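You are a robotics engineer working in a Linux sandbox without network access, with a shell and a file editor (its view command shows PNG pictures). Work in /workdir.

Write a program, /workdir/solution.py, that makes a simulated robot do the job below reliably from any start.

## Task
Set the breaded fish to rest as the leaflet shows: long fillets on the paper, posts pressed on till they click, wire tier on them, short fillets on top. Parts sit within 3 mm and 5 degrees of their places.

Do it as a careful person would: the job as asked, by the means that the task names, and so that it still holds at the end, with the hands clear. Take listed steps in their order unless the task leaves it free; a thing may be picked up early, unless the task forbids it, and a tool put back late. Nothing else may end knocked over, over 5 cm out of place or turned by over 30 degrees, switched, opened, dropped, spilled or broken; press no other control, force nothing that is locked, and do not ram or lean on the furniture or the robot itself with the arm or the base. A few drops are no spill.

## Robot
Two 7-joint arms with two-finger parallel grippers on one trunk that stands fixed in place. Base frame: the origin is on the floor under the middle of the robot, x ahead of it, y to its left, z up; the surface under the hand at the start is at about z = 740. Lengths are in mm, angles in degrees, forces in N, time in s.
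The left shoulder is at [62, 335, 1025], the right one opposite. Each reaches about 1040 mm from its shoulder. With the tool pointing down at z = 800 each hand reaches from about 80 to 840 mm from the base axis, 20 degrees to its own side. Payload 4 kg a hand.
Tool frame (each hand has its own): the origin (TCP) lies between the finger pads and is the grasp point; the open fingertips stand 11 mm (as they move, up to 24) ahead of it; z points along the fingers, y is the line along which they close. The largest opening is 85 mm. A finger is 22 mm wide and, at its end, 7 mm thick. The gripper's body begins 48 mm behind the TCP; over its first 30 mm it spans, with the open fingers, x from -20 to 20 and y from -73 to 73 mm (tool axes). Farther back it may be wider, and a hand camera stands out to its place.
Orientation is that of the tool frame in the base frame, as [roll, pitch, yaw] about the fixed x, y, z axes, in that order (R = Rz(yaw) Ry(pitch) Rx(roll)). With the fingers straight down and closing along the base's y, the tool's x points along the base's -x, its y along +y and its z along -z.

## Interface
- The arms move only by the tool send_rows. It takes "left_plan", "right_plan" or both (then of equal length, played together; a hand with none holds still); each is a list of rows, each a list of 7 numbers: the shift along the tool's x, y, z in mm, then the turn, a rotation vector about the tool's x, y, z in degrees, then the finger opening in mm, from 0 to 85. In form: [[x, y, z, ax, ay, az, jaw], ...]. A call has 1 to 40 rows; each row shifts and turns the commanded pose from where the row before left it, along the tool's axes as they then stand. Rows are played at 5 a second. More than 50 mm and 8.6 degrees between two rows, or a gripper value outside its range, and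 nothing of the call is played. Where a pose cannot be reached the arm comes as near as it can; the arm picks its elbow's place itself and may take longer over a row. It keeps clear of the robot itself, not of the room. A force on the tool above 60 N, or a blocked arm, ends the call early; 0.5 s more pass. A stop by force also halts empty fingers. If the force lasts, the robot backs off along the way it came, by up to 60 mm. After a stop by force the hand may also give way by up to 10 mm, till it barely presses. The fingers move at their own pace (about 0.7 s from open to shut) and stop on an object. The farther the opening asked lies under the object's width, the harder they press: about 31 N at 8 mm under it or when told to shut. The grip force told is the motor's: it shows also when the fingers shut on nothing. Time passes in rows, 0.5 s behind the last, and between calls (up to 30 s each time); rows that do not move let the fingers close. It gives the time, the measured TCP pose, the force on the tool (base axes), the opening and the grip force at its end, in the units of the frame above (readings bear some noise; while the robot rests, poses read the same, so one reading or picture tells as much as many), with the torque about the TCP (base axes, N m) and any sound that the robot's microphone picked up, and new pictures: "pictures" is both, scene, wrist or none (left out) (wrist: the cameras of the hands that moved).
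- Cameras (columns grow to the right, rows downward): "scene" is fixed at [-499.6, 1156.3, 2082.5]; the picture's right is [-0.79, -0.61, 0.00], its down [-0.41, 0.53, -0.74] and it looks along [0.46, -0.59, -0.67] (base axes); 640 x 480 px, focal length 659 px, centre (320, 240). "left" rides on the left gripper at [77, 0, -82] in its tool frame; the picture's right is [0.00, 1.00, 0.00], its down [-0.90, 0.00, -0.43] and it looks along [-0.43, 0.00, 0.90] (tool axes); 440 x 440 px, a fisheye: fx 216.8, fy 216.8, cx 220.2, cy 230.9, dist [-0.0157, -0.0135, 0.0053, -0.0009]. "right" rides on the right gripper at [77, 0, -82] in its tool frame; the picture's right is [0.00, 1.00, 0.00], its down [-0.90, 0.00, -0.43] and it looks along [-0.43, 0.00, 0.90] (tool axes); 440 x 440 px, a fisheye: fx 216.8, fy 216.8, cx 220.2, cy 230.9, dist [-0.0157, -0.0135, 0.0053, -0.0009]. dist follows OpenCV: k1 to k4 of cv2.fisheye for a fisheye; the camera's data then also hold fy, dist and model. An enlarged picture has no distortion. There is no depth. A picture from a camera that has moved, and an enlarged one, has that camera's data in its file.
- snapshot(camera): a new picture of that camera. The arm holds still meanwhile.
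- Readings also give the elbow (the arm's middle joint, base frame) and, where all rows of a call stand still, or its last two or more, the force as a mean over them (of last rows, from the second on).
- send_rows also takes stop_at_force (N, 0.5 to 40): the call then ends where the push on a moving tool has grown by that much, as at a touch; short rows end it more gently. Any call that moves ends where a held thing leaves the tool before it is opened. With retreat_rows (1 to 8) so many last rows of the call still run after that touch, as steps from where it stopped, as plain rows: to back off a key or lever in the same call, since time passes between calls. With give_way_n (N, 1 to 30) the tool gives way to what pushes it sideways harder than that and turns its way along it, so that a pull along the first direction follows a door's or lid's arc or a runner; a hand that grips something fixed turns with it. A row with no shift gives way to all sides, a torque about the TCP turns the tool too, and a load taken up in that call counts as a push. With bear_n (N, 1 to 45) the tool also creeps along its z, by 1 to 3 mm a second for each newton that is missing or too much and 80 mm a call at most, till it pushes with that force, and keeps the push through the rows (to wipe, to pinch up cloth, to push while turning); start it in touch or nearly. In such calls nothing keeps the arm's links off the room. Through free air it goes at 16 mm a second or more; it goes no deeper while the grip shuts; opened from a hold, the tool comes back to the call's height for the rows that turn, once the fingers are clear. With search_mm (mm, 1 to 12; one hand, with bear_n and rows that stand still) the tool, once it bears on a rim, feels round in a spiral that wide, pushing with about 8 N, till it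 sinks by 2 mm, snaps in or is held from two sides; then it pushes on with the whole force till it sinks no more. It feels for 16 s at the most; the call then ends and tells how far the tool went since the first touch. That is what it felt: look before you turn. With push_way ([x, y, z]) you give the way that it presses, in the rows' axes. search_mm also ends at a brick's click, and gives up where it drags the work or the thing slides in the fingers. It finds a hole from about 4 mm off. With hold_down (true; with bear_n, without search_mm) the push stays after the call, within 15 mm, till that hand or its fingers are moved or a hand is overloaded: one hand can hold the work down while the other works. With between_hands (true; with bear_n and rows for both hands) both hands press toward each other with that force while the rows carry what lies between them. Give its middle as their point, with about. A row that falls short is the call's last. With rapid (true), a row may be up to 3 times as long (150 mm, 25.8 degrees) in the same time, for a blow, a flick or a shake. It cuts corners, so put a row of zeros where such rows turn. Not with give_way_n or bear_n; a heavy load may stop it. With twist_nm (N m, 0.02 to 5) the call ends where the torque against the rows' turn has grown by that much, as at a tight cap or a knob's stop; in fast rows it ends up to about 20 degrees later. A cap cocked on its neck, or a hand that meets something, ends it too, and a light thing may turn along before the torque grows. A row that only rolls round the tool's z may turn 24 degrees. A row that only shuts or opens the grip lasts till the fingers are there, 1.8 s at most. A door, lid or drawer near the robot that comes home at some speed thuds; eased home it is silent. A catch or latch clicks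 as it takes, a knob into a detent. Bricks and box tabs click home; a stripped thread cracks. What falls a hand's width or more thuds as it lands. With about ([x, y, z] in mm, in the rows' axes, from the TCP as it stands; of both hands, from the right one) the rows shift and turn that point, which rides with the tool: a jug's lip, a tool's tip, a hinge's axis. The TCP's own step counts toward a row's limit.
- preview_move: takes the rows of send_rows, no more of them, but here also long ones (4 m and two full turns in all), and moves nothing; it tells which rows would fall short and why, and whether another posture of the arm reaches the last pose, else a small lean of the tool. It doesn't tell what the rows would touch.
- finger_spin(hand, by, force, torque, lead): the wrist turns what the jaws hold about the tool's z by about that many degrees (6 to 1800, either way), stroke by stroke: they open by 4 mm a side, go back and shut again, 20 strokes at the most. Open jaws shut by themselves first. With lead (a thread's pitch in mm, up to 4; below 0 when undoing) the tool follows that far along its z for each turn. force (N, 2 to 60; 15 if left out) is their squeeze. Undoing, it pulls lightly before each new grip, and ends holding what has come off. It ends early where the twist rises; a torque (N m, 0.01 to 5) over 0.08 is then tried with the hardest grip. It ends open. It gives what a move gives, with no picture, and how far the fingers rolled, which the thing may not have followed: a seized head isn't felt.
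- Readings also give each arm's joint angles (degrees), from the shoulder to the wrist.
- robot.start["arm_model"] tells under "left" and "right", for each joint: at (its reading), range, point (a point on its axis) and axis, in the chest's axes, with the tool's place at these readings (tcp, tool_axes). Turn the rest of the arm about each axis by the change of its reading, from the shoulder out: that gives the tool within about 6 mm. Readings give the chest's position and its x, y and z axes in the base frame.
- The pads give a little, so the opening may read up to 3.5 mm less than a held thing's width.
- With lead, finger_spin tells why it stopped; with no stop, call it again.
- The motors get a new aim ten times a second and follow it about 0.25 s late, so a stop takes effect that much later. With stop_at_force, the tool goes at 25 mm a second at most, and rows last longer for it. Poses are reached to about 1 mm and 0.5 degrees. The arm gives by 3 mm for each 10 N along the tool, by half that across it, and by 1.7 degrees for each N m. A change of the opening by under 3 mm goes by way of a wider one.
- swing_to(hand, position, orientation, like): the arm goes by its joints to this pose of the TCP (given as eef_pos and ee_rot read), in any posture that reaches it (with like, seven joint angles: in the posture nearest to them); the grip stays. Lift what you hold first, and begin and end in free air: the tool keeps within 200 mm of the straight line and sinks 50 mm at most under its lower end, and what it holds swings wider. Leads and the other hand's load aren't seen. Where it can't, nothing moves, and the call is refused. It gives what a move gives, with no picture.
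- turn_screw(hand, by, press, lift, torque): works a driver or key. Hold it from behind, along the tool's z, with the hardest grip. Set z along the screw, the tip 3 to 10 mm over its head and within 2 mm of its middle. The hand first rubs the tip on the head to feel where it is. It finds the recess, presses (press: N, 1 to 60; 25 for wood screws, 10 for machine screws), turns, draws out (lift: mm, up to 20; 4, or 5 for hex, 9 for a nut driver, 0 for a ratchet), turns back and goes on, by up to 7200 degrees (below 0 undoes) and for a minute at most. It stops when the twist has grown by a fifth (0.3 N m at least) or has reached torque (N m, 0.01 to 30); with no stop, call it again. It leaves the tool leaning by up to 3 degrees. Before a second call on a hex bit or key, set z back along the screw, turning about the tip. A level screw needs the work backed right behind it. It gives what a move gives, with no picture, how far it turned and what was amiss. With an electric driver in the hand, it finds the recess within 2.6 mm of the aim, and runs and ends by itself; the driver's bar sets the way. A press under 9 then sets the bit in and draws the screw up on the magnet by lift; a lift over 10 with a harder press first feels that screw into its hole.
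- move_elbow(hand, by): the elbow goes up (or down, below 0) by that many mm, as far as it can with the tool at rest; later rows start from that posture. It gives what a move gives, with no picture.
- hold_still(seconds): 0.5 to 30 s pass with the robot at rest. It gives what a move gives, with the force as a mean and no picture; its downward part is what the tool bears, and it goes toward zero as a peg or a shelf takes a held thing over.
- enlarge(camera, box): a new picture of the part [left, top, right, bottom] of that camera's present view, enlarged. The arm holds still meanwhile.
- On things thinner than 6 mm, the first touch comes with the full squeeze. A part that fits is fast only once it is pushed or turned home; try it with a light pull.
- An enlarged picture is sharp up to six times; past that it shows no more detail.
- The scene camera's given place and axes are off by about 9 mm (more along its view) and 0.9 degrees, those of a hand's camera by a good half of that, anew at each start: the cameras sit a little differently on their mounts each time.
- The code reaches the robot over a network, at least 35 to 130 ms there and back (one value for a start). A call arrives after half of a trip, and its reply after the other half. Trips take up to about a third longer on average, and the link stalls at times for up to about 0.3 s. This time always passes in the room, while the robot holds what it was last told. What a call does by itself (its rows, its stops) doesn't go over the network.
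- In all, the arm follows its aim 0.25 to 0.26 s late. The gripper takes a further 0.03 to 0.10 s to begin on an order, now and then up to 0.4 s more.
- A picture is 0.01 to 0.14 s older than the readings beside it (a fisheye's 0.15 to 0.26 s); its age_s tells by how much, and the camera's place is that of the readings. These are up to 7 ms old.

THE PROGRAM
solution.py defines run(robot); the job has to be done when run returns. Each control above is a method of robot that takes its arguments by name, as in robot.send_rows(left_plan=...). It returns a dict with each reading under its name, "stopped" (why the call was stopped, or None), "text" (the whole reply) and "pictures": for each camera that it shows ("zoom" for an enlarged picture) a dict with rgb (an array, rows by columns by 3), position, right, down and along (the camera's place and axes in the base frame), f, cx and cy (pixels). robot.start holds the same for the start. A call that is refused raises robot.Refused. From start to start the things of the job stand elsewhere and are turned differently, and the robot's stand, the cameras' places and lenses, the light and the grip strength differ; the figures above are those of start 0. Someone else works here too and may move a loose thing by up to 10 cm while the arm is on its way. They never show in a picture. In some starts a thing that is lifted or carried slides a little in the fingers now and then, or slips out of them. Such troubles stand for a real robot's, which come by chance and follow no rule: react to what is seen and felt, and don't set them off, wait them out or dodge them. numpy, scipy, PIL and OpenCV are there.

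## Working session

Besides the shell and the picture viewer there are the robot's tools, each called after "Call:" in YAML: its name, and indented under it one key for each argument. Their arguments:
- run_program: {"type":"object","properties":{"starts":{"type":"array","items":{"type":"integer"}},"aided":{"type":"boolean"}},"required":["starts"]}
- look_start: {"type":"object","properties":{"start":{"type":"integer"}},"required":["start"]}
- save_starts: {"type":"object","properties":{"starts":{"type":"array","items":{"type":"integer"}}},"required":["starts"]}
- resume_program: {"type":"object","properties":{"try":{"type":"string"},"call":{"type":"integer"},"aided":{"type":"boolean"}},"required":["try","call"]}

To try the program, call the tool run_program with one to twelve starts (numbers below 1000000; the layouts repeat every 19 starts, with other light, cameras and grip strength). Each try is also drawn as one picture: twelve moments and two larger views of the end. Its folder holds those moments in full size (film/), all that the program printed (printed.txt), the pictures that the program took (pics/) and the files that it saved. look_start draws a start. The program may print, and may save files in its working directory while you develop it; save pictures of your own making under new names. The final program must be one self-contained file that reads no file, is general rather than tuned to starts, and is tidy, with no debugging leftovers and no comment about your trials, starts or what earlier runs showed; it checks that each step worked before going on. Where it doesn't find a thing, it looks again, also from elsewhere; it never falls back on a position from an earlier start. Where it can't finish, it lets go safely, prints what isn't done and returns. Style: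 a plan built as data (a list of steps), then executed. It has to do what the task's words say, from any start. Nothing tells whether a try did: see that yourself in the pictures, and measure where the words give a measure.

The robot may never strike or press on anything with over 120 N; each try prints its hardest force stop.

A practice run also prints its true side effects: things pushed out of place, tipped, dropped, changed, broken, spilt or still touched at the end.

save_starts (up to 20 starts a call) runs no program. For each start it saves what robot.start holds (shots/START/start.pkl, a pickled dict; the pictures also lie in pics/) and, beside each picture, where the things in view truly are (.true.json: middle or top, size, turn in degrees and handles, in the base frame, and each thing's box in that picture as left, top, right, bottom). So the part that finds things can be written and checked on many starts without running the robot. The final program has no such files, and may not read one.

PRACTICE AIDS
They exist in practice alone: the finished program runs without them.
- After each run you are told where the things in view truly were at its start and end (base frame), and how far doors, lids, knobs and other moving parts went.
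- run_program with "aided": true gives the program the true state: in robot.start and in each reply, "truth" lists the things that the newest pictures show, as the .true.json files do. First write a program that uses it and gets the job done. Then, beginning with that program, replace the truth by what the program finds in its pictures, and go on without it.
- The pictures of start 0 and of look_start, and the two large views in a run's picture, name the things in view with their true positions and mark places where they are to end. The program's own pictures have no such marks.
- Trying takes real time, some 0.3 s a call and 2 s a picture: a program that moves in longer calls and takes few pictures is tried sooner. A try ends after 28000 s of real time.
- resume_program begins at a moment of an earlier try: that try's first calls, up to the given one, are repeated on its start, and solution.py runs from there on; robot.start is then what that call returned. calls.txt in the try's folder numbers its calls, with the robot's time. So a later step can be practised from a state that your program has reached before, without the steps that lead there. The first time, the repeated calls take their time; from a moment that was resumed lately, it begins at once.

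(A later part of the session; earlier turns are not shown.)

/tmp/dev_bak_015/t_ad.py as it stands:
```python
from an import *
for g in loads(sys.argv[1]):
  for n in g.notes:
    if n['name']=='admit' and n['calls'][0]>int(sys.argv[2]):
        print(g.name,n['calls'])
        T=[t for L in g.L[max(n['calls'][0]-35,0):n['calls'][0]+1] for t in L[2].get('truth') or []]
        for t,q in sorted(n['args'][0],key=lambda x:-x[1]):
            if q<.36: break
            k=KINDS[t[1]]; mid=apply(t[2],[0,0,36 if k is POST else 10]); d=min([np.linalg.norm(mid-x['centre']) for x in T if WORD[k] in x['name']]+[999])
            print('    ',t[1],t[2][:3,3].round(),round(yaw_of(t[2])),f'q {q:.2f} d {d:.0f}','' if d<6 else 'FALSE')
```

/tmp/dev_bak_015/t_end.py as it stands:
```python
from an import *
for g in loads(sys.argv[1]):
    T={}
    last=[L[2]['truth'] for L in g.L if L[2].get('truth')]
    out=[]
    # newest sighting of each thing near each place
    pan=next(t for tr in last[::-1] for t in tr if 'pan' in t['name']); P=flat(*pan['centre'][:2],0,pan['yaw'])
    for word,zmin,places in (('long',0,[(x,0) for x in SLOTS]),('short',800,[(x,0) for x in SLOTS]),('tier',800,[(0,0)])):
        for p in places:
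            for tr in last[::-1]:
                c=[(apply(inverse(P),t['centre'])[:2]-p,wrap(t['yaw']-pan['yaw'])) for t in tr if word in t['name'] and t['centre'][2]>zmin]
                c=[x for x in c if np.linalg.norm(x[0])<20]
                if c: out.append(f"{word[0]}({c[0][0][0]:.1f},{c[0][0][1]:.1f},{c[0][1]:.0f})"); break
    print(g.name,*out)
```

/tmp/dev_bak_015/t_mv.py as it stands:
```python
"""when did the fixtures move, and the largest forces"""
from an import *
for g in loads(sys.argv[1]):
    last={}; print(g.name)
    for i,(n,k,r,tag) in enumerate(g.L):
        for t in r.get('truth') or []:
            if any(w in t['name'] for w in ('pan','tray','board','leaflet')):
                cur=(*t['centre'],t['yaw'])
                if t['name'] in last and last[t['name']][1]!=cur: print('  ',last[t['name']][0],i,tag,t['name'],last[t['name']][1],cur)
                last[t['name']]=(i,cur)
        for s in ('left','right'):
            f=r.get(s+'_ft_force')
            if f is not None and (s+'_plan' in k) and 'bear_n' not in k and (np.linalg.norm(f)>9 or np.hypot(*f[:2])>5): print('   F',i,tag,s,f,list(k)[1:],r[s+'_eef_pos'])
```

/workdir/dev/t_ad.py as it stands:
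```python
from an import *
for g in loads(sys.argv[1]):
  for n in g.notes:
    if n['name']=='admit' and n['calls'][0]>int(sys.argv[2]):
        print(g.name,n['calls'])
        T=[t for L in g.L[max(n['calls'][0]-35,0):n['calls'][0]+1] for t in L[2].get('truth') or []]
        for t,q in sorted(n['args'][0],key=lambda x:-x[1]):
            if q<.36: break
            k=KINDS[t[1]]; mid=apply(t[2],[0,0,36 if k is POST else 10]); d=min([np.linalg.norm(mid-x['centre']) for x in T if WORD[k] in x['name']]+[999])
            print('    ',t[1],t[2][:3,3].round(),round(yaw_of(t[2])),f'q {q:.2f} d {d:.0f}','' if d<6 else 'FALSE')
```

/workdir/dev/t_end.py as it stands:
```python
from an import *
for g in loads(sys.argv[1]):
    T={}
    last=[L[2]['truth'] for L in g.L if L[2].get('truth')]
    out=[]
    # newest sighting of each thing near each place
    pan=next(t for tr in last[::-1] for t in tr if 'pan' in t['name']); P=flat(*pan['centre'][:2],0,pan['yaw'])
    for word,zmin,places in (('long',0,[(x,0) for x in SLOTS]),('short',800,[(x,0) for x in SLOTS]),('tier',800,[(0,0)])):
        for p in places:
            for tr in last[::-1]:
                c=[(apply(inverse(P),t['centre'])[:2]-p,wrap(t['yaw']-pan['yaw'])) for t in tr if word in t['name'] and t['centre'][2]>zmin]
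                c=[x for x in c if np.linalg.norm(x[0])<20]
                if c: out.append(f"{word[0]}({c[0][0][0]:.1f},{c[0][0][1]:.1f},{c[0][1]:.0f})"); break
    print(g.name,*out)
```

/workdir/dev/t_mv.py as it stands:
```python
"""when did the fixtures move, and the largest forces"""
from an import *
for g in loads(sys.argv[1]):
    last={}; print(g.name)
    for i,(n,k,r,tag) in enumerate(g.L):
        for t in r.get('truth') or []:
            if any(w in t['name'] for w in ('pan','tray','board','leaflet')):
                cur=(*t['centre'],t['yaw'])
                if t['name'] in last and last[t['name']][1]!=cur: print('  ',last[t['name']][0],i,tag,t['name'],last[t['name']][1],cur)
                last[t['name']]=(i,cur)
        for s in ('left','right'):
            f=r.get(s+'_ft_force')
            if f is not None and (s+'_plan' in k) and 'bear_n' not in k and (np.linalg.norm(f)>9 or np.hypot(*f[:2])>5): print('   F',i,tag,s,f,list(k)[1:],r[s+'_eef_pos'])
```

Call:
run_program:
  starts: [95,100,102,104,105,106,108,111,113,96,112,103]
  aided: true

```text
start 95: the program ran to its end; ended at 942 s after 500 calls; force stops 0; side effects: none; picture: runs/016_start95/film.png
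truly, at the start (base frame, mm): lined resting pan middle [465.0, 55.0, 750.0], turned -90.0 degrees; upper wire tier middle [440.0, 467.0, 769.0], turned 79.0 degrees; long breaded fillet middle [526.0, -198.0, 762.0], turned -87.0 degrees; long breaded fillet middle [518.0, -266.0, 762.0], turned 88.0 degrees; long breaded fillet middle [549.0, -483.0, 750.0], turned 77.0 degrees; long breaded fillet middle [506.0, -366.0, 762.0], turned 91.0 degrees; short breaded fillet middle [298.0, -116.0, 750.0], turned -64.0 degrees; short breaded fillet middle [371.0, -266.0, 762.0], turned 88.0 degrees; short breaded fillet middle [379.0, -334.0, 762.0], turned -92.0 degrees; short breaded fillet middle [355.0, -422.0, 762.0], turned 103.0 degrees; rack post middle [264.0, 334.0, 776.0], turned -131.0 degrees; rack post middle [282.0, -51.0, 776.0], turned 117.0 degrees; rack post middle [333.0, 161.0, 776.0], turned -170.0 degrees; rack post middle [611.0, 199.0, 776.0], turned -102.0 degrees; black dredging tray middle [460.0, -300.0, 756.0], turned -90.0 degrees; resting stand leaflet middle [805.0, 139.0, 873.0], turned -80.0 degrees
truly, at the end (base frame, mm): lined resting pan middle [465.0, 55.0, 750.0], turned -90.0 degrees; upper wire tier middle [466.0, 56.0, 824.0], turned 90.0 degrees; long breaded fillet middle [464.0, 25.0, 757.0], turned -89.0 degrees; long breaded fillet middle [466.0, 85.0, 757.0], turned -90.0 degrees; long breaded fillet middle [465.0, -35.0, 757.0], turned -90.0 degrees; long breaded fillet middle [465.0, 146.0, 757.0], turned -90.0 degrees; short breaded fillet middle [466.0, -35.0, 819.0], turned -90.0 degrees; short breaded fillet middle [465.0, 145.0, 819.0], turned -90.0 degrees; short breaded fillet middle [465.0, 85.0, 819.0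], turned -89.0 degrees; short breaded fillet middle [466.0, 25.0, 819.0], turned -90.0 degrees; rack post middle [382.0, -85.0, 783.0], turned 168.0 degrees; rack post middle [548.0, -85.0, 783.0], turned 88.0 degrees; rack post middle [382.0, 195.0, 783.0], turned -170.0 degrees; rack post middle [548.0, 195.0, 783.0], turned -102.0 degrees; black dredging tray middle [460.0, -300.0, 756.0], turned -90.0 degrees; white drying board middle [465.0, 384.0, 750.0], turned -87.0 degrees
The fish is set to rest.
calls 501 pics 129 t 941.9 cpu 80

start 100: the program ran to its end; ended at 923 s after 523 calls; force stops 0; side effects: none; picture: runs/016_start100/film.png
truly, at the start (base frame, mm): lined resting pan middle [428.0, 110.0, 750.0], turned -86.0 degrees; upper wire tier middle [444.0, 482.0, 769.0], turned -1.0 degrees; long breaded fillet middle [526.0, -148.0, 762.0], turned -87.0 degrees; long breaded fillet middle [518.0, -216.0, 762.0], turned 88.0 degrees; long breaded fillet middle [526.0, -284.0, 762.0], turned -92.0 degrees; long breaded fillet middle [518.0, -352.0, 762.0], turned 93.0 degrees; short breaded fillet middle [379.0, -148.0, 762.0], turned -87.0 degrees; short breaded fillet middle [356.0, -375.0, 762.0], turned -72.0 degrees; short breaded fillet middle [379.0, -284.0, 762.0], turned -92.0 degrees; short breaded fillet middle [508.0, -445.0, 750.0], turned -144.0 degrees; rack post middle [275.0, 103.0, 776.0], turned 50.0 degrees; rack post middle [655.0, 426.0, 776.0], turned -26.0 degrees; rack post middle [647.0, 358.0, 776.0], turned 93.0 degrees; rack post middle [502.0, 358.0, 784.0], turned -49.0 degrees; black dredging tray middle [460.0, -250.0, 756.0], turned -90.0 degrees; white drying board middle [443.0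, 447.0, 750.0], turned -91.0 degrees
truly, at the end (base frame, mm): lined resting pan middle [428.0, 110.0, 750.0], turned -86.0 degrees; upper wire tier middle [427.0, 111.0, 824.0], turned -86.0 degrees; long breaded fillet middle [427.0, 139.0, 757.0], turned -86.0 degrees; long breaded fillet middle [435.0, 19.0, 757.0], turned -86.0 degrees; long breaded fillet middle [431.0, 79.0, 757.0], turned -85.0 degrees; long breaded fillet middle [421.0, 199.0, 757.0], turned -85.0 degrees; short breaded fillet middle [425.0, 140.0, 819.0], turned -85.0 degrees; short breaded fillet middle [435.0, 21.0, 819.0], turned -86.0 degrees; short breaded fillet middle [422.0, 200.0, 819.0], turned -86.0 degrees; short breaded fillet middle [430.0, 80.0, 819.0], turned -86.0 degrees; rack post middle [335.0, 243.0, 783.0], turned 55.0 degrees; rack post middle [356.0, -36.0, 783.0], turned -79.0 degrees; rack post middle [522.0, -24.0, 783.0], turned 52.0 degrees; rack post middle [500.0, 256.0, 783.0], turned -60.0 degrees; white drying board middle [443.0, 447.0, 750.0], turned -91.0 degrees; black dredging tray middle [460.0, -249.0, 756.0], turned -90.0 degrees
The fish is set to rest.
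calls 524 pics 117 t 922.7 cpu 43

start 102: the program ran to its end; ended at 1082 s after 538 calls; force stops 0; side effects: none; picture: runs/016_start102/film.png
truly, at the start (base frame, mm): lined resting pan middle [599.0, 60.0, 750.0], turned -86.0 degrees; upper wire tier middle [557.0, 489.0, 769.0], turned -104.0 degrees; long breaded fillet middle [655.0, -249.0, 762.0], turned 66.0 degrees; long breaded fillet middle [487.0, -295.0, 762.0], turned -128.0 degrees; long breaded fillet middle [641.0, -495.0, 750.0], turned 99.0 degrees; long breaded fillet middle [652.0, -390.0, 762.0], turned 121.0 degrees; short breaded fillet middle [479.0, -198.0, 762.0], turned -87.0 degrees; short breaded fillet middle [402.0, -64.0, 750.0], turned -10.0 degrees; short breaded fillet middle [420.0, -474.0, 750.0], turned -83.0 degrees; short breaded fillet middle [471.0, -402.0, 762.0], turned 93.0 degrees; rack post middle [405.0, 150.0, 776.0], turned 57.0 degrees; rack post middle [403.0, 334.0, 784.0], turned -83.0 degrees; rack post middle [748.0, 221.0, 776.0], turned 173.0 degrees; rack post middle [745.0, 285.0, 776.0], turned -74.0 degrees; black dredging tray middle [560.0, -300.0, 756.0], turned -90.0 degrees
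truly, at the end (base frame, mm): lined resting pan middle [599.0, 60.0, 750.0], turned -86.0 degrees; upper wire tier middle [598.0, 61.0, 824.0], turned -86.0 degrees; long breaded fillet middle [597.0, 90.0, 757.0], turned -86.0 degrees; long breaded fillet middle [601.0, 30.0, 757.0], turned -86.0 degrees; long breaded fillet middle [605.0, -31.0, 757.0], turned -86.0 degrees; long breaded fillet middle [593.0, 149.0, 757.0], turned -86.0 degrees; short breaded fillet middle [593.0, 150.0, 819.0], turned -86.0 degrees; short breaded fillet middle [600.0, 31.0, 819.0], turned -86.0 degrees; short breaded fillet middle [604.0, -30.0, 819.0], turned -86.0 degrees; short breaded fillet middle [596.0, 91.0, 819.0], turned -86.0 degrees; rack post middle [506.0, 193.0, 783.0], turned 52.0 degrees; rack post middle [526.0, -86.0, 783.0], turned -124.0 degrees; rack post middle [672.0, 205.0, 783.0], turned 177.0 degrees; rack post middle [691.0, -74.0, 783.0], turned -69.0 degrees; white drying board middle [534.0, 405.0, 750.0], turned -93.0 degrees; black dredging tray middle [560.0, -300.0, 756.0], turned -90.0 degrees
set the wire tier on the posts: the left arm was stopped: stopped in row 1 (left hand): the held thing left the tool; the commanded pose is now the measured one
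set the wire tier on the posts: the left arm was stopped: stopped in row 9 (left hand): the held thing left the tool; the commanded pose is now the measured one
The fish is set to rest.
calls 539 pics 125 t 1082.0 cpu 64

start 104: the program ran to its end; ended at 521 s after 213 calls; force stops 0; side effects: none; picture: runs/016_start104/film.png
truly, at the start (base frame, mm): lined resting pan middle [591.0, 115.0, 750.0], turned -89.0 degrees; upper wire tier middle [513.0, 558.0, 769.0], turned -177.0 degrees; long breaded fillet middle [626.0, -148.0, 762.0], turned -87.0 degrees; long breaded fillet middle [618.0, -216.0, 762.0], turned 88.0 degrees; long breaded fillet middle [489.0, -449.0, 750.0], turned 86.0 degrees; long breaded fillet middle [618.0, -318.0, 762.0], turned -109.0 degrees; short breaded fillet middle [410.0, -45.0, 750.0], turned -159.0 degrees; short breaded fillet middle [433.0, -171.0, 762.0], turned -137.0 degrees; short breaded fillet middle [479.0, -284.0, 762.0], turned -92.0 degrees; short breaded fillet middle [471.0, -352.0, 762.0], turned 93.0 degrees; rack post middle [360.0, 303.0, 776.0], turned 154.0 degrees; rack post middle [742.0, 355.0, 776.0], turned -171.0 degrees; rack post middle [424.0, 159.0, 776.0], turned 110.0 degrees; rack post middle [482.0, 316.0, 784.0], turned 145.0 degrees; black dredging tray middle [560.0, -250.0, 756.0], turned -90.0 degrees; white drying board middle [555.0, 440.0, 750.0], turned -90.0 degrees
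truly, at the end (base frame, mm): lined resting pan middle [591.0, 115.0, 750.0], turned -89.0 degrees; upper wire tier middle [513.0, 558.0, 769.0], turned -177.0 degrees; long breaded fillet middle [626.0, -148.0, 762.0], turned -87.0 degrees; long breaded fillet middle [618.0, -216.0, 762.0], turned 88.0 degrees; long breaded fillet middle [489.0, -449.0, 750.0], turned 86.0 degrees; long breaded fillet middle [618.0, -318.0, 762.0], turned -109.0 degrees; short breaded fillet middle [410.0, -45.0, 750.0], turned -159.0 degrees; short breaded fillet middle [433.0, -171.0, 762.0], turned -137.0 degrees; short breaded fillet middle [479.0, -284.0, 762.0], turned -92.0 degrees; short breaded fillet middle [471.0, -352.0, 762.0], turned 93.0 degrees; rack post middle [360.0, 303.0, 776.0], turned 154.0 degrees; rack post middle [742.0, 355.0, 776.0], turned -171.0 degrees; rack post middle [424.0, 159.0, 776.0], turned 110.0 degrees; rack post middle [482.0, 316.0, 784.0], turned 145.0 degrees; white drying board middle [555.0, 440.0, 750.0], turned -90.0 degrees; black dredging tray middle [560.0, -250.0, 756.0], turned -90.0 degrees
find the parts: not found: post
find the parts: not found: post
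Not done: find the parts, and the 17 steps after it.
calls 214 pics 79 t 521.1 cpu 102

start 105: the program ran to its end; ended at 894 s after 470 calls; force stops 0; side effects: none; picture: runs/016_start105/film.png
truly, at the start (base frame, mm): lined resting pan middle [635.0, 0.0, 750.0], turned -93.0 degrees; upper wire tier middle [759.0, 379.0, 769.0], turned 172.0 degrees; long breaded fillet middle [676.0, -248.0, 762.0], turned -87.0 degrees; long breaded fillet middle [668.0, -316.0, 762.0], turned 88.0 degrees; long breaded fillet middle [676.0, -384.0, 762.0], turned -92.0 degrees; long breaded fillet middle [668.0, -452.0, 762.0], turned 93.0 degrees; short breaded fillet middle [462.0, -149.0, 750.0], turned 172.0 degrees; short breaded fillet middle [495.0, -301.0, 762.0], turned -50.0 degrees; short breaded fillet middle [529.0, -384.0, 762.0], turned -92.0 degrees; short breaded fillet middle [565.0, -548.0, 750.0], turned -79.0 degrees; rack post middle [545.0, 313.0, 784.0], turned -142.0 degrees; rack post middle [446.0, 142.0, 776.0], turned 9.0 degrees; rack post middle [809.0, 9.0, 776.0], turned 45.0 degrees; rack post middle [662.0, 214.0, 784.0], turned 161.0 degrees; black dredging tray middle [610.0, -350.0, 756.0], turned -90.0 degrees; white drying board middle [630.0, 343.0, 750.0], turned -88.0 degrees
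truly, at the end (base frame, mm): lined resting pan middle [635.0, 0.0, 750.0], turned -93.0 degrees; upper wire tier middle [635.0, -1.0, 824.0], turned 86.0 degrees; long breaded fillet middle [630.0, -89.0, 757.0], turned -93.0 degrees; long breaded fillet middle [641.0, 89.0, 757.0], turned -93.0 degrees; long breaded fillet middle [638.0, 30.0, 757.0], turned -93.0 degrees; long breaded fillet middle [634.0, -30.0, 757.0], turned -93.0 degrees; short breaded fillet middle [630.0, -91.0, 819.0], turned -93.0 degrees; short breaded fillet middle [641.0, 89.0, 819.0], turned -94.0 degrees; short breaded fillet middle [637.0, 30.0, 819.0], turned -93.0 degrees; short breaded fillet middle [634.0, -31.0, 819.0], turned -93.0 degrees; rack post middle [544.0, -135.0, 783.0], turned 170.0 degrees; rack post middle [561.0, 144.0, 783.0], turned 5.0 degrees; rack post middle [710.0, -145.0, 783.0], turned 41.0 degrees; rack post middle [727.0, 134.0, 783.0], turned 157.0 degrees; black dredging tray middle [610.0, -350.0, 756.0], turned -90.0 degrees; white drying board middle [630.0, 343.0, 750.0], turned -88.0 degrees
The fish is set to rest.
calls 471 pics 107 t 893.8 cpu 42

start 106: the program ran to its end; ended at 901 s after 469 calls; force stops 0; side effects: none; picture: runs/016_start106/film.png
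truly, at the start (base frame, mm): lined resting pan middle [565.0, 5.0, 750.0], turned -90.0 degrees; upper wire tier middle [538.0, 418.0, 769.0], turned -177.0 degrees; long breaded fillet middle [626.0, -248.0, 762.0], turned -87.0 degrees; long breaded fillet middle [618.0, -316.0, 762.0], turned 88.0 degrees; long breaded fillet middle [626.0, -384.0, 762.0], turned -92.0 degrees; long breaded fillet middle [625.0, -467.0, 762.0], turned 92.0 degrees; short breaded fillet middle [452.0, -258.0, 762.0], turned 67.0 degrees; short breaded fillet middle [394.0, -128.0, 750.0], turned 36.0 degrees; short breaded fillet middle [443.0, -547.0, 750.0], turned 127.0 degrees; short breaded fillet middle [471.0, -452.0, 762.0], turned 93.0 degrees; rack post middle [401.0, 153.0, 776.0], turned 15.0 degrees; rack post middle [427.0, -22.0, 776.0], turned 79.0 degrees; rack post middle [741.0, 173.0, 776.0], turned 168.0 degrees; rack post middle [476.0, 292.0, 784.0], turned -152.0 degrees; black dredging tray middle [560.0, -350.0, 756.0], turned -90.0 degrees
truly, at the end (base frame, mm): lined resting pan middle [565.0, 5.0, 750.0], turned -90.0 degrees; upper wire tier middle [565.0, 6.0, 824.0], turned -90.0 degrees; long breaded fillet middle [566.0, 96.0, 757.0], turned -90.0 degrees; long breaded fillet middle [564.0, -25.0, 757.0], turned -90.0 degrees; long breaded fillet middle [564.0, 36.0, 757.0], turned -89.0 degrees; long breaded fillet middle [565.0, -86.0, 757.0], turned -90.0 degrees; short breaded fillet middle [565.0, 36.0, 819.0], turned -90.0 degrees; short breaded fillet middle [566.0, -84.0, 819.0], turned -91.0 degrees; short breaded fillet middle [565.0, -24.0, 819.0], turned -90.0 degrees; short breaded fillet middle [564.0, 95.0, 819.0],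 turned -90.0 degrees; rack post middle [482.0, 145.0, 783.0], turned 15.0 degrees; rack post middle [648.0, -135.0, 783.0], turned 65.0 degrees; rack post middle [648.0, 145.0, 783.0], turned 167.0 degrees; rack post middle [482.0, -135.0, 783.0], turned 163.0 degrees; black dredging tray middle [560.0, -350.0, 756.0], turned -90.0 degrees; white drying board middle [586.0, 353.0, 750.0], turned -88.0 degrees
lay long fillet 2 on the paper: the right arm was stopped: stopped in row 10 (right hand): the held thing left the tool; the commanded pose is now the measured one
The fish is set to rest.
calls 470 pics 114 t 900.7 cpu 57

start 108: the program ran to its end; ended at 799 s after 443 calls; force stops 0; side effects: none; picture: runs/016_start108/film.png
truly, at the start (base frame, mm): lined resting pan middle [458.0, 140.0, 750.0], turned -180.0 degrees; upper wire tier middle [577.0, 554.0, 769.0], turned 146.0 degrees; long breaded fillet middle [576.0, -148.0, 762.0], turned -87.0 degrees; long breaded fillet middle [615.0, -36.0, 750.0], turned -100.0 degrees; long breaded fillet middle [576.0, -284.0, 762.0], turned -92.0 degrees; long breaded fillet middle [568.0, -352.0, 762.0], turned 93.0 degrees; short breaded fillet middle [429.0, -148.0, 762.0], turned -87.0 degrees; short breaded fillet middle [421.0, -216.0, 762.0], turned 88.0 degrees; short breaded fillet middle [429.0, -284.0, 762.0], turned -92.0 degrees; short breaded fillet middle [410.0, -359.0, 762.0], turned -125.0 degrees; rack post middle [535.0, 288.0, 776.0], turned -126.0 degrees; rack post middle [663.0, 225.0, 776.0], turned -175.0 degrees; rack post middle [376.0, 358.0, 784.0], turned 1.0 degrees; rack post middle [655.0, 287.0, 776.0], turned -53.0 degrees; black dredging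 tray middle [510.0, -250.0, 756.0], turned -90.0 degrees; white drying board middle [526.0, 459.0, 750.0], turned -89.0 degrees
truly, at the end (base frame, mm): lined resting pan middle [459.0, 140.0, 750.0], turned -180.0 degrees; upper wire tier middle [459.0, 139.0, 824.0], turned -180.0 degrees; long breaded fillet middle [489.0, 140.0, 757.0], turned -179.0 degrees; long breaded fillet middle [369.0, 140.0, 757.0], turned 180.0 degrees; long breaded fillet middle [550.0, 141.0, 757.0], turned -180.0 degrees; long breaded fillet middle [429.0, 139.0, 757.0], turned -180.0 degrees; short breaded fillet middle [549.0, 140.0, 819.0], turned -180.0 degrees; short breaded fillet middle [489.0, 139.0, 819.0], turned 180.0 degrees; short breaded fillet middle [429.0, 139.0, 819.0], turned -180.0 degrees; short breaded fillet middle [369.0, 139.0, 819.0], turned -180.0 degrees; rack post middle [318.0, 222.0, 783.0], turned -141.0 degrees; rack post middle [599.0, 57.0, 783.0], turned 170.0 degrees; rack post middle [319.0, 56.0, 783.0], turned -44.0 degrees; rack post middle [598.0, 223.0, 783.0], turned -52.0 degrees; white drying board middle [526.0, 459.0, 750.0], turned -89.0 degrees; black dredging tray middle [510.0, -250.0, 756.0], turned -90.0 degrees
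The fish is set to rest.
calls 444 pics 104 t 798.6 cpu 31

start 111: the program ran to its end; ended at 738 s after 404 calls; force stops 0; side effects: none; picture: runs/016_start111/film.png
truly, at the start (base frame, mm): lined resting pan middle [457.0, 100.0, 750.0], turned -179.0 degrees; upper wire tier middle [543.0, 565.0, 769.0], turned -12.0 degrees; long breaded fillet middle [534.0, -98.0, 762.0], turned -88.0 degrees; long breaded fillet middle [526.0, -166.0, 762.0], turned 87.0 degrees; long breaded fillet middle [533.0, -234.0, 762.0], turned -93.0 degrees; long breaded fillet middle [524.0, -302.0, 762.0], turned 92.0 degrees; short breaded fillet middle [399.0, -72.0, 762.0], turned -94.0 degrees; short breaded fillet middle [372.0, -141.0, 762.0], turned -87.0 degrees; short breaded fillet middle [386.0, -233.0, 762.0], turned -93.0 degrees; short breaded fillet middle [377.0, -301.0, 762.0], turned 92.0 degrees; rack post middle [520.0, 253.0, 776.0], turned -76.0 degrees; rack post middle [551.0, 298.0, 776.0], turned -104.0 degrees; rack post middle [469.0, 252.0, 776.0], turned -157.0 degrees; rack post middle [646.0, 244.0, 776.0], turned -5.0 degrees; black dredging tray middle [467.0, -200.0, 756.0], turned -91.0 degrees; resting stand leaflet middle [794.0, 114.0, 873.0], turned -86.0 degrees
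truly, at the end (base frame, mm): lined resting pan middle [457.0, 100.0, 750.0], turned -179.0 degrees; upper wire tier middle [457.0, 99.0, 824.0], turned 2.0 degrees; long breaded fillet middle [428.0, 99.0, 757.0], turned -179.0 degrees; long breaded fillet middle [368.0, 97.0, 757.0], turned -179.0 degrees; long breaded fillet middle [487.0, 101.0, 757.0], turned -178.0 degrees; long breaded fillet middle [546.0, 102.0, 757.0], turned -179.0 degrees; short breaded fillet middle [367.0, 97.0, 819.0], turned -179.0 degrees; short breaded fillet middle [487.0, 100.0, 819.0], turned -179.0 degrees; short breaded fillet middle [547.0, 102.0, 819.0], turned -178.0 degrees; short breaded fillet middle [427.0, 99.0, 819.0], turned -179.0 degrees; rack post middle [596.0, 186.0, 783.0], turned -75.0 degrees; rack post middle [316.0, 179.0, 783.0], turned -133.0 degrees; rack post middle [319.0, 13.0, 783.0], turned 160.0 degrees; rack post middle [599.0, 20.0, 783.0], turned -4.0 degrees; white drying board middle [454.0, 507.0, 750.0], turned -84.0 degrees; black dredging tray middle [467.0, -200.0, 756.0], turned -91.0 degrees
The fish is set to rest.
calls 405 pics 97 t 738.3 cpu 34

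start 113: the program ran to its end; ended at 800 s after 411 calls; force stops 0; side effects: none; picture: runs/016_start113/film.png
truly, at the start (base frame, mm): lined resting pan middle [560.0, 101.0, 750.0], turned -93.0 degrees; upper wire tier middle [543.0, 519.0, 769.0], turned 39.0 degrees; long breaded fillet middle [576.0, -148.0, 762.0], turned -87.0 degrees; long breaded fillet middle [568.0, -216.0, 762.0], turned 88.0 degrees; long breaded fillet middle [576.0, -284.0, 762.0], turned -92.0 degrees; long breaded fillet middle [568.0, -352.0, 762.0], turned 93.0 degrees; short breaded fillet middle [399.0, -166.0, 762.0], turned -37.0 degrees; short breaded fillet middle [417.0, -267.0, 762.0], turned 112.0 degrees; short breaded fillet middle [484.0, -453.0, 750.0], turned 173.0 degrees; short breaded fillet middle [421.0, -352.0, 762.0], turned 93.0 degrees; rack post middle [633.0, 314.0, 784.0], turned 108.0 degrees; rack post middle [342.0, 257.0, 776.0], turned -30.0 degrees; rack post middle [465.0, 321.0, 784.0], turned -43.0 degrees; rack post middle [363.0, 197.0, 776.0], turned -46.0 degrees; black dredging tray middle [510.0, -250.0, 756.0], turned -90.0 degrees; resting stand leaflet middle [843.0, 80.0, 873.0], turned -83.0 degrees
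truly, at the end (base frame, mm): lined resting pan middle [560.0, 101.0, 750.0], turned -93.0 degrees; upper wire tier middle [559.0, 100.0, 824.0], turned 87.0 degrees; long breaded fillet middle [565.0, 191.0, 757.0], turned -93.0 degrees; long breaded fillet middle [559.0, 70.0, 757.0], turned -93.0 degrees; long breaded fillet middle [561.0, 131.0, 757.0], turned -92.0 degrees; long breaded fillet middle [556.0, 10.0, 757.0], turned -93.0 degrees; short breaded fillet middle [564.0, 191.0, 819.0], turned -93.0 degrees; short breaded fillet middle [558.0, 70.0, 819.0], turned -93.0 degrees; short breaded fillet middle [556.0, 11.0, 819.0], turned -93.0 degrees; short breaded fillet middle [562.0, 129.0, 819.0], turned -93.0 degrees; rack post middle [650.0, 236.0, 783.0], turned 105.0 degrees; rack post middle [470.0, -34.0, 783.0], turned -63.0 degrees; rack post middle [485.0, 245.0, 783.0], turned -46.0 degrees; rack post middle [635.0, -43.0, 783.0], turned -78.0 degrees; white drying board middle [519.0, 440.0, 750.0], turned -92.0 degrees; black dredging tray middle [510.0, -250.0, 756.0], turned -90.0 degrees
The fish is set to rest.
calls 412 pics 98 t 800.2 cpu 38

start 96: the program ran to its end; ended at 997 s after 498 calls; force stops 0; side effects: none; picture: runs/016_start96/film.png
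truly, at the start (base frame, mm): lined resting pan middle [615.0, 155.0, 750.0], turned -90.0 degrees; upper wire tier middle [646.0, 574.0, 769.0], turned 16.0 degrees; long breaded fillet middle [690.0, -84.0, 762.0], turned 76.0 degrees; long breaded fillet middle [668.0, -166.0, 762.0], turned 88.0 degrees; long breaded fillet middle [676.0, -234.0, 762.0], turned -92.0 degrees; long breaded fillet middle [668.0, -302.0, 762.0], turned 93.0 degrees; short breaded fillet middle [451.0, 3.0, 750.0], turned 135.0 degrees; short breaded fillet middle [521.0, -166.0, 762.0], turned 88.0 degrees; short breaded fillet middle [529.0, -234.0, 762.0], turned -92.0 degrees; short breaded fillet middle [521.0, -302.0, 762.0], turned 93.0 degrees; rack post middle [440.0, 153.0, 776.0], turned 116.0 degrees; rack post middle [531.0, 391.0, 784.0], turned -17.0 degrees; rack post middle [454.0, 379.0, 784.0], turned -51.0 degrees; rack post middle [780.0, 216.0, 776.0], turned 157.0 degrees; white drying board middle [607.0, 483.0, 750.0], turned -89.0 degrees; black dredging tray middle [610.0, -200.0, 756.0], turned -90.0 degrees
truly, at the end (base frame, mm): lined resting pan middle [615.0, 155.0, 750.0], turned -90.0 degrees; upper wire tier middle [617.0, 156.0, 824.0], turned -90.0 degrees; long breaded fillet middle [616.0, 66.0, 757.0], turned -90.0 degrees; long breaded fillet middle [615.0, 246.0, 757.0], turned -90.0 degrees; long breaded fillet middle [616.0, 125.0, 757.0], turned -89.0 degrees; long breaded fillet middle [615.0, 185.0, 757.0], turned -90.0 degrees; short breaded fillet middle [616.0, 246.0, 819.0], turned -90.0 degrees; short breaded fillet middle [616.0, 186.0, 819.0], turned -90.0 degrees; short breaded fillet middle [616.0, 66.0, 819.0],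 turned -89.0 degrees; short breaded fillet middle [616.0, 125.0, 819.0], turned -90.0 degrees; rack post middle [533.0, 15.0, 783.0], turned 101.0 degrees; rack post middle [698.0, 295.0, 783.0], turned -32.0 degrees; rack post middle [532.0, 295.0, 783.0], turned -66.0 degrees; rack post middle [699.0, 15.0, 783.0], turned 142.0 degrees; white drying board middle [607.0, 483.0, 750.0], turned -89.0 degrees; black dredging tray middle [610.0, -200.0, 756.0], turned -90.0 degrees
lay short fillet 1 on the tier: a short fillet is not where it was
The fish is set to rest.
calls 499 pics 129 t 997.3 cpu 71

start 112: the program ran to its end; ended at 1038 s after 550 calls; force stops 0; side effects: none; picture: runs/016_start112/film.png
truly, at the start (base frame, mm): lined resting pan middle [566.0, 53.0, 750.0], turned -92.0 degrees; upper wire tier middle [613.0, 484.0, 769.0], turned -30.0 degrees; long breaded fillet middle [645.0, -203.0, 762.0], turned -88.0 degrees; long breaded fillet middle [618.0, -266.0, 762.0], turned 88.0 degrees; long breaded fillet middle [626.0, -334.0, 762.0], turned -92.0 degrees; long breaded fillet middle [679.0, -480.0, 750.0], turned -93.0 degrees; short breaded fillet middle [479.0, -198.0, 762.0], turned -87.0 degrees; short breaded fillet middle [471.0, -266.0, 762.0], turned 88.0 degrees; short breaded fillet middle [369.0, -259.0, 750.0], turned -170.0 degrees; short breaded fillet middle [489.0, -419.0, 762.0], turned 109.0 degrees; rack post middle [383.0, 60.0, 776.0], turned -120.0 degrees; rack post middle [735.0, 223.0, 776.0], turned 13.0 degrees; rack post middle [722.0, -13.0, 776.0], turned -47.0 degrees; rack post middle [529.0, 227.0, 762.0], turned -20.0 degrees; black dredging tray middle [560.0, -300.0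, 756.0], turned -90.0 degrees; white drying board middle [564.0, 405.0, 750.0], turned -85.0 degrees
truly, at the end (base frame, mm): lined resting pan middle [566.0, 53.0, 750.0], turned -92.0 degrees; upper wire tier middle [567.0, 54.0, 824.0], turned -91.0 degrees; long breaded fillet middle [566.0, 84.0, 757.0], turned -91.0 degrees; long breaded fillet middle [566.0, 23.0, 757.0], turned -91.0 degrees; long breaded fillet middle [568.0, 144.0, 757.0], turned -91.0 degrees; long breaded fillet middle [564.0, -36.0, 757.0], turned -92.0 degrees; short breaded fillet middle [568.0, 144.0, 819.0], turned -92.0 degrees; short breaded fillet middle [566.0, 84.0, 819.0], turned -92.0 degrees; short breaded fillet middle [565.0, -36.0, 819.0], turned -91.0 degrees; short breaded fillet middle [566.0, 25.0, 819.0], turned -92.0 degrees; rack post middle [487.0, 195.0, 783.0], turned -117.0 degrees; rack post middle [479.0, -85.0, 783.0], turned -18.0 degrees; rack post middle [645.0, -89.0, 783.0], turned -48.0 degrees; rack post middle [653.0, 191.0, 783.0], turned 41.0 degrees; black dredging tray middle [560.0, -300.0, 756.0], turned -90.0 degrees; white drying board middle [564.0, 405.0, 750.0], turned -85.0 degrees
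lay short fillet 2 on the tier: the right arm was stopped: stopped in row 6 (right hand): the held thing left the tool; the commanded pose is now the measured one
The fish is set to rest.
calls 551 pics 132 t 1038.0 cpu 61

start 103: the program ran to its end; ended at 911 s after 483 calls; force stops 0; side effects: none; picture: runs/016_start103/film.png
truly, at the start (base frame, mm): lined resting pan middle [642.0, 151.0, 750.0], turned -88.0 degrees; upper wire tier middle [562.0, 615.0, 769.0], turned -178.0 degrees; long breaded fillet middle [676.0, -98.0, 762.0], turned -87.0 degrees; long breaded fillet middle [648.0, -175.0, 762.0], turned 87.0 degrees; long breaded fillet middle [641.0, -290.0, 762.0], turned -86.0 degrees; long breaded fillet middle [682.0, -396.0, 750.0], turned 116.0 degrees; short breaded fillet middle [419.0, -60.0, 750.0], turned 3.0 degrees; short breaded fillet middle [437.0, 127.0, 750.0], turned -171.0 degrees; short breaded fillet middle [512.0, -181.0, 762.0], turned -118.0 degrees; short breaded fillet middle [531.0, -396.0, 750.0], turned -145.0 degrees; rack post middle [426.0, 279.0, 776.0], turned 159.0 degrees; rack post middle [459.0, 217.0, 776.0], turned -101.0 degrees; rack post middle [725.0, 387.0, 784.0], turned -62.0 degrees; rack post middle [435.0, 322.0, 776.0], turned -170.0 degrees; black dredging tray middle [610.0, -200.0, 756.0], turned -90.0 degrees; white drying board middle [605.0, 490.0, 750.0], turned -90.0 degrees
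truly, at the end (base frame, mm): lined resting pan middle [642.0, 151.0, 750.0], turned -88.0 degrees; upper wire tier middle [643.0, 151.0, 824.0], turned 92.0 degrees; long breaded fillet middle [639.0, 241.0, 757.0], turned -87.0 degrees; long breaded fillet middle [644.0, 121.0, 757.0], turned -88.0 degrees; long breaded fillet middle [642.0, 182.0, 757.0], turned -88.0 degrees; long breaded fillet middle [646.0, 62.0, 757.0], turned -88.0 degrees; short breaded fillet middle [645.0, 60.0, 819.0], turned -88.0 degrees; short breaded fillet middle [642.0, 182.0, 819.0], turned -89.0 degrees; short breaded fillet middle [639.0, 241.0, 819.0], turned -88.0 degrees; short breaded fillet middle [645.0, 121.0, 819.0], turned -88.0 degrees; rack post middle [730.0, 14.0, 783.0], turned 116.0 degrees; rack post middle [555.0, 288.0, 783.0], turned -84.0 degrees; rack post middle [721.0, 294.0, 783.0], turned -75.0 degrees; rack post middle [564.0, 8.0, 783.0], turned 162.0 degrees; white drying board middle [605.0, 490.0, 750.0], turned -90.0 degrees; black dredging tray middle [610.0, -200.0, 756.0], turned -90.0 degrees
The fish is set to rest.
calls 484 pics 112 t 910.5 cpu 48
```

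```bash
cd /workdir/dev; export OMP_NUM_THREADS=1 OPENBLAS_NUM_THREADS=1; timeout 300 python3 t_end.py '016*'; timeout 250 python3 t_ad.py 016_start104 0 | grep -vE 'fillet'; timeout 200 python3 show.py 016_start104 notes 0 220 | cut -c1-420
```

```text
016_start100 l(0.7,-0.8,1) l(1.0,1.0,0) l(1.1,0.8,1) l(1.3,0.6,0) s(-0.2,0.3,0) s(-0.1,-0.9,1) s(0.1,-0.1,0) s(-0.7,0.8,0) t(-1.1,-0.9,0)
016_start102 l(0.8,0.2,0) l(-0.1,0.1,0) l(0.1,-0.1,0) l(1.2,-0.4,0) s(-0.2,0.3,0) s(-1.1,-0.8,0) s(-1.0,-1.0,0) s(0.1,-1.3,0) t(-1.1,-0.9,0)
016_start103 l(-0.0,0.1,1) l(-1.0,1.1,0) l(0.1,1.0,0) l(-0.9,0.9,0) s(-0.0,0.1,0) s(-1.0,1.1,-1) s(0.1,2.0,0) s(1.0,-0.2,0) t(0.0,1.0,-180)
016_start104
016_start105 l(0.8,1.3,0) l(-0.1,1.4,0) l(0.0,0.6,0) l(-0.9,-0.3,0) s(0.8,1.3,-1) s(-0.1,0.4,0) s(1.0,0.6,0) s(1.1,-0.2,0) t(1.0,0.1,179)
016_start106 l(-1.0,1.0,0) l(-1.0,-1.0,1) l(0.0,-1.0,0) l(1.0,0.0,0) s(0.0,-1.0,0) s(-1.0,0.0,0) s(-1.0,0.0,0) s(-1.0,1.0,-1) t(-1.0,0.0,0)
016_start108 l(-1.0,-1.0,0) l(0.0,0.0,1) l(0.0,1.0,0) l(0.0,0.0,0) s(0.0,0.0,0) s(0.0,1.0,0) s(0.0,1.0,0) s(0.0,1.0,0) t(0.0,1.0,0)
016_start111 l(1.0,-0.4,0) l(-0.0,-0.5,1) l(-1.0,0.5,0) l(-1.0,1.4,0) s(-0.0,-0.4,1) s(0.0,0.5,0) s(0.0,0.5,0) s(0.0,1.4,0) t(0.0,1.0,-179)
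016_start112 l(-1.0,-1.2,1) l(-1.0,-1.1,1) l(-0.0,1.0,1) l(-1.0,1.1,0) s(-1.0,-1.2,0) s(-1.0,-1.1,0) s(-2.0,1.0,0) s(-1.0,2.1,1) t(-1.0,1.0,1)
016_start113 l(-0.1,0.3,0) l(-0.0,-0.6,1) l(1.0,0.6,0) l(1.1,0.8,0) s(-0.1,-0.7,0) s(1.9,0.5,0) s(1.1,-0.4,0) s(0.1,0.7,0) t(1.1,-0.9,-180)
016_start95 l(-1.0,0.0,0) l(-0.0,1.0,0) l(-0.0,-1.0,1) l(0.0,0.0,0) s(0.0,0.0,0) s(-0.0,0.0,1) s(-0.0,1.0,0) s(0.0,1.0,0) t(-1.0,1.0,-180)
016_start96 l(-1.0,0.0,0) l(0.0,0.0,0) l(0.0,1.0,1) l(-1.0,1.0,0) s(-1.0,1.0,0) s(-1.0,1.0,0) s(0.0,1.0,0) s(-1.0,1.0,1) t(-1.0,2.0,0)
016_start104 (86, 86)
016_start104 (86, 86)
     post [424. 160. 740.] 0 q 0.62 d 1 
     post [482. 316. 748.] 0 q 0.61 d 0 
     post [742. 356. 740.] 0 q 0.56 d 1 
016_start104 (133, 133)
016_start104 (133, 133)
     post [482. 316. 748.] 0 q 0.66 d 0 
     post [424. 159. 740.] 0 q 0.64 d 0 
     post [742. 355. 740.] 0 q 0.61 d 1 
016_start104 (166, 166)
016_start104 (166, 166)
     post [424. 159. 740.] 0 q 0.63 d 0 
     post [482. 316. 748.] 0 q 0.60 d 0 
     post [742. 355. 740.] 0 q 0.56 d 1 
     post [360. 303. 743.] 0 q 0.44 d 3 
     post [ 333. -144.  740.] 0 q 0.36 d 316 FALSE
016_start104 (211, 211)
016_start104 (211, 211)
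     post [482. 316. 748.] 0 q 0.67 d 0 
     post [424. 159. 740.] 0 q 0.64 d 0 
     post [741. 355. 740.] 0 q 0.61 d 1 
4 t17 get_ready [] -> True
37  find_fixtures [] -> True
58  views_round ['right', 8] -> 
58  calibrate ['right', 9] -> True
58  calibrate_camera err [-0.3  0.2  0.5] -0.0 calls (37, 58)
86  views_round ['left', 8] -> 
86  calibrate ['left', 12] -> True
86  calibrate_camera err [-0.4  0.2  0.5] 0.2 calls (58, 86)
86  take_stock [('pa', 591, 115), ('tr', 559, -249), ('le', 810, 196), ('ti', 512, 558), ('lo', 617, -317), ('lo', 487, -448), ('lo', 618, -215), ('lo', 626, -148), ('sh', 479, -284), ('sh', 433, -171), ('sh', 409, -46), ('po', 424, 160), ('po', 482, 316), ('po', 742, 356)]
133  take_stock [('pa', 591, 115), ('tr', 559, -249), ('le', 811, 196), ('ti', 512, 558), ('lo', 626, -148), ('lo', 617, -317), ('lo', 490, -449), ('sh', 471, -352), ('lo', 618, -216), ('sh', 479, -284), ('sh', 432, -171), ('sh', 410, -46), ('po', 482, 316), ('po', 424, 159), ('po', 742, 355)]
133  find_parts [] -> raised Lost('not found: post')
133  recover [] -> 
166  take_stock [('pa', 591, 115), ('tr', 560, -249), ('le', 810, 196), ('ti', 512, 558), ('lo', 618, -318), ('lo', 618, -216), ('lo', 487, -448), ('lo', 626, -149), ('sh', 479, -283), ('sh', 433, -171), ('po', 424, 159), ('po', 482, 316), ('po', 742, 355)]
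211  take_stock [('pa', 591, 115), ('tr', 560, -249), ('le', 810, 196), ('ti', 512, 558), ('lo', 618, -317), ('lo', 626, -149), ('lo', 618, -216), ('lo', 491, -448), ('sh', 471, -352), ('sh', 479, -284), ('sh', 433, -171), ('sh', 410, -46), ('po', 482, 316), ('po', 424, 159), ('po', 741, 355)]
211  find_parts [] -> raised Lost('not found: post')
211  recover [] -> 
213 t521 hands_clear [] -> True
```

```bash
cd /workdir/dev; export OMP_NUM_THREADS=1 OPENBLAS_NUM_THREADS=1; timeout 500 python3 t_mv.py '016*'; timeout 200 python3 show.py 016_start96 notes 280 380 | cut -c1-220
```

```text
016_start100
   414 415 lay_fillet black dredging tray (460.0, -250.0, 756.0, -90.0) (460.0, -249.0, 756.0, -90.0)
016_start102
016_start103
016_start104
016_start105
   212 213 press_post lined resting pan (635.0, 0.0, 750.0, -93.0) (635.0, 0.0, 750.0, -94.0)
   275 276 press_post lined resting pan (635.0, 0.0, 750.0, -94.0) (635.0, 0.0, 750.0, -93.0)
016_start106
016_start108
   196 197 press_post lined resting pan (458.0, 140.0, 750.0, -180.0) (459.0, 140.0, 750.0, -180.0)
016_start111
016_start112
016_start113
016_start95
016_start96
284 t578 take [] -> True
289  side_views ['right'] -> 
290  see_load tier load [ -0.3 139.8  49.6] err [-0.3  0.4 -0.1] -179.7 tilt 2/2 q 0.74
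293  see_load tier load [ -0.4 140.3  49.2] err [-1.   0.2  0.8] 180.0 q 0.66
299 t605 let_go [0] -> 
301  seat_tier [] -> True
301  choose short fillet at [ 522. -163.  752.] left jaw 58.0 lean 0 cost 0.0 
308  watch short fillet moved [-1.6 -1.4  0. ] -0.1 err [ 1.3 -2.   0.5] 0.5 q 0.70 0.26
318  side_views ['left'] -> 
318  watch raised Lost('a short fillet is not where it was') q 0.06 0.02 0.24
318  take [] -> raised Lost('a short fillet is not where it was')
318  lay_fillet ['short fillet', 0] -> raised Lost('a short fillet is not where it was')
318  recover [] -> 
358  take_stock [('pa', 615, 155), ('tr', 609, -198), ('le', 861, 224), ('lo', 615, 246), ('lo', 615, 185), ('lo', 616, 126), ('lo', 616, 66), ('po', 698, 295), ('po', 532, 295), ('po', 698, 15), ('po', 532, 15), ('ti', 
```

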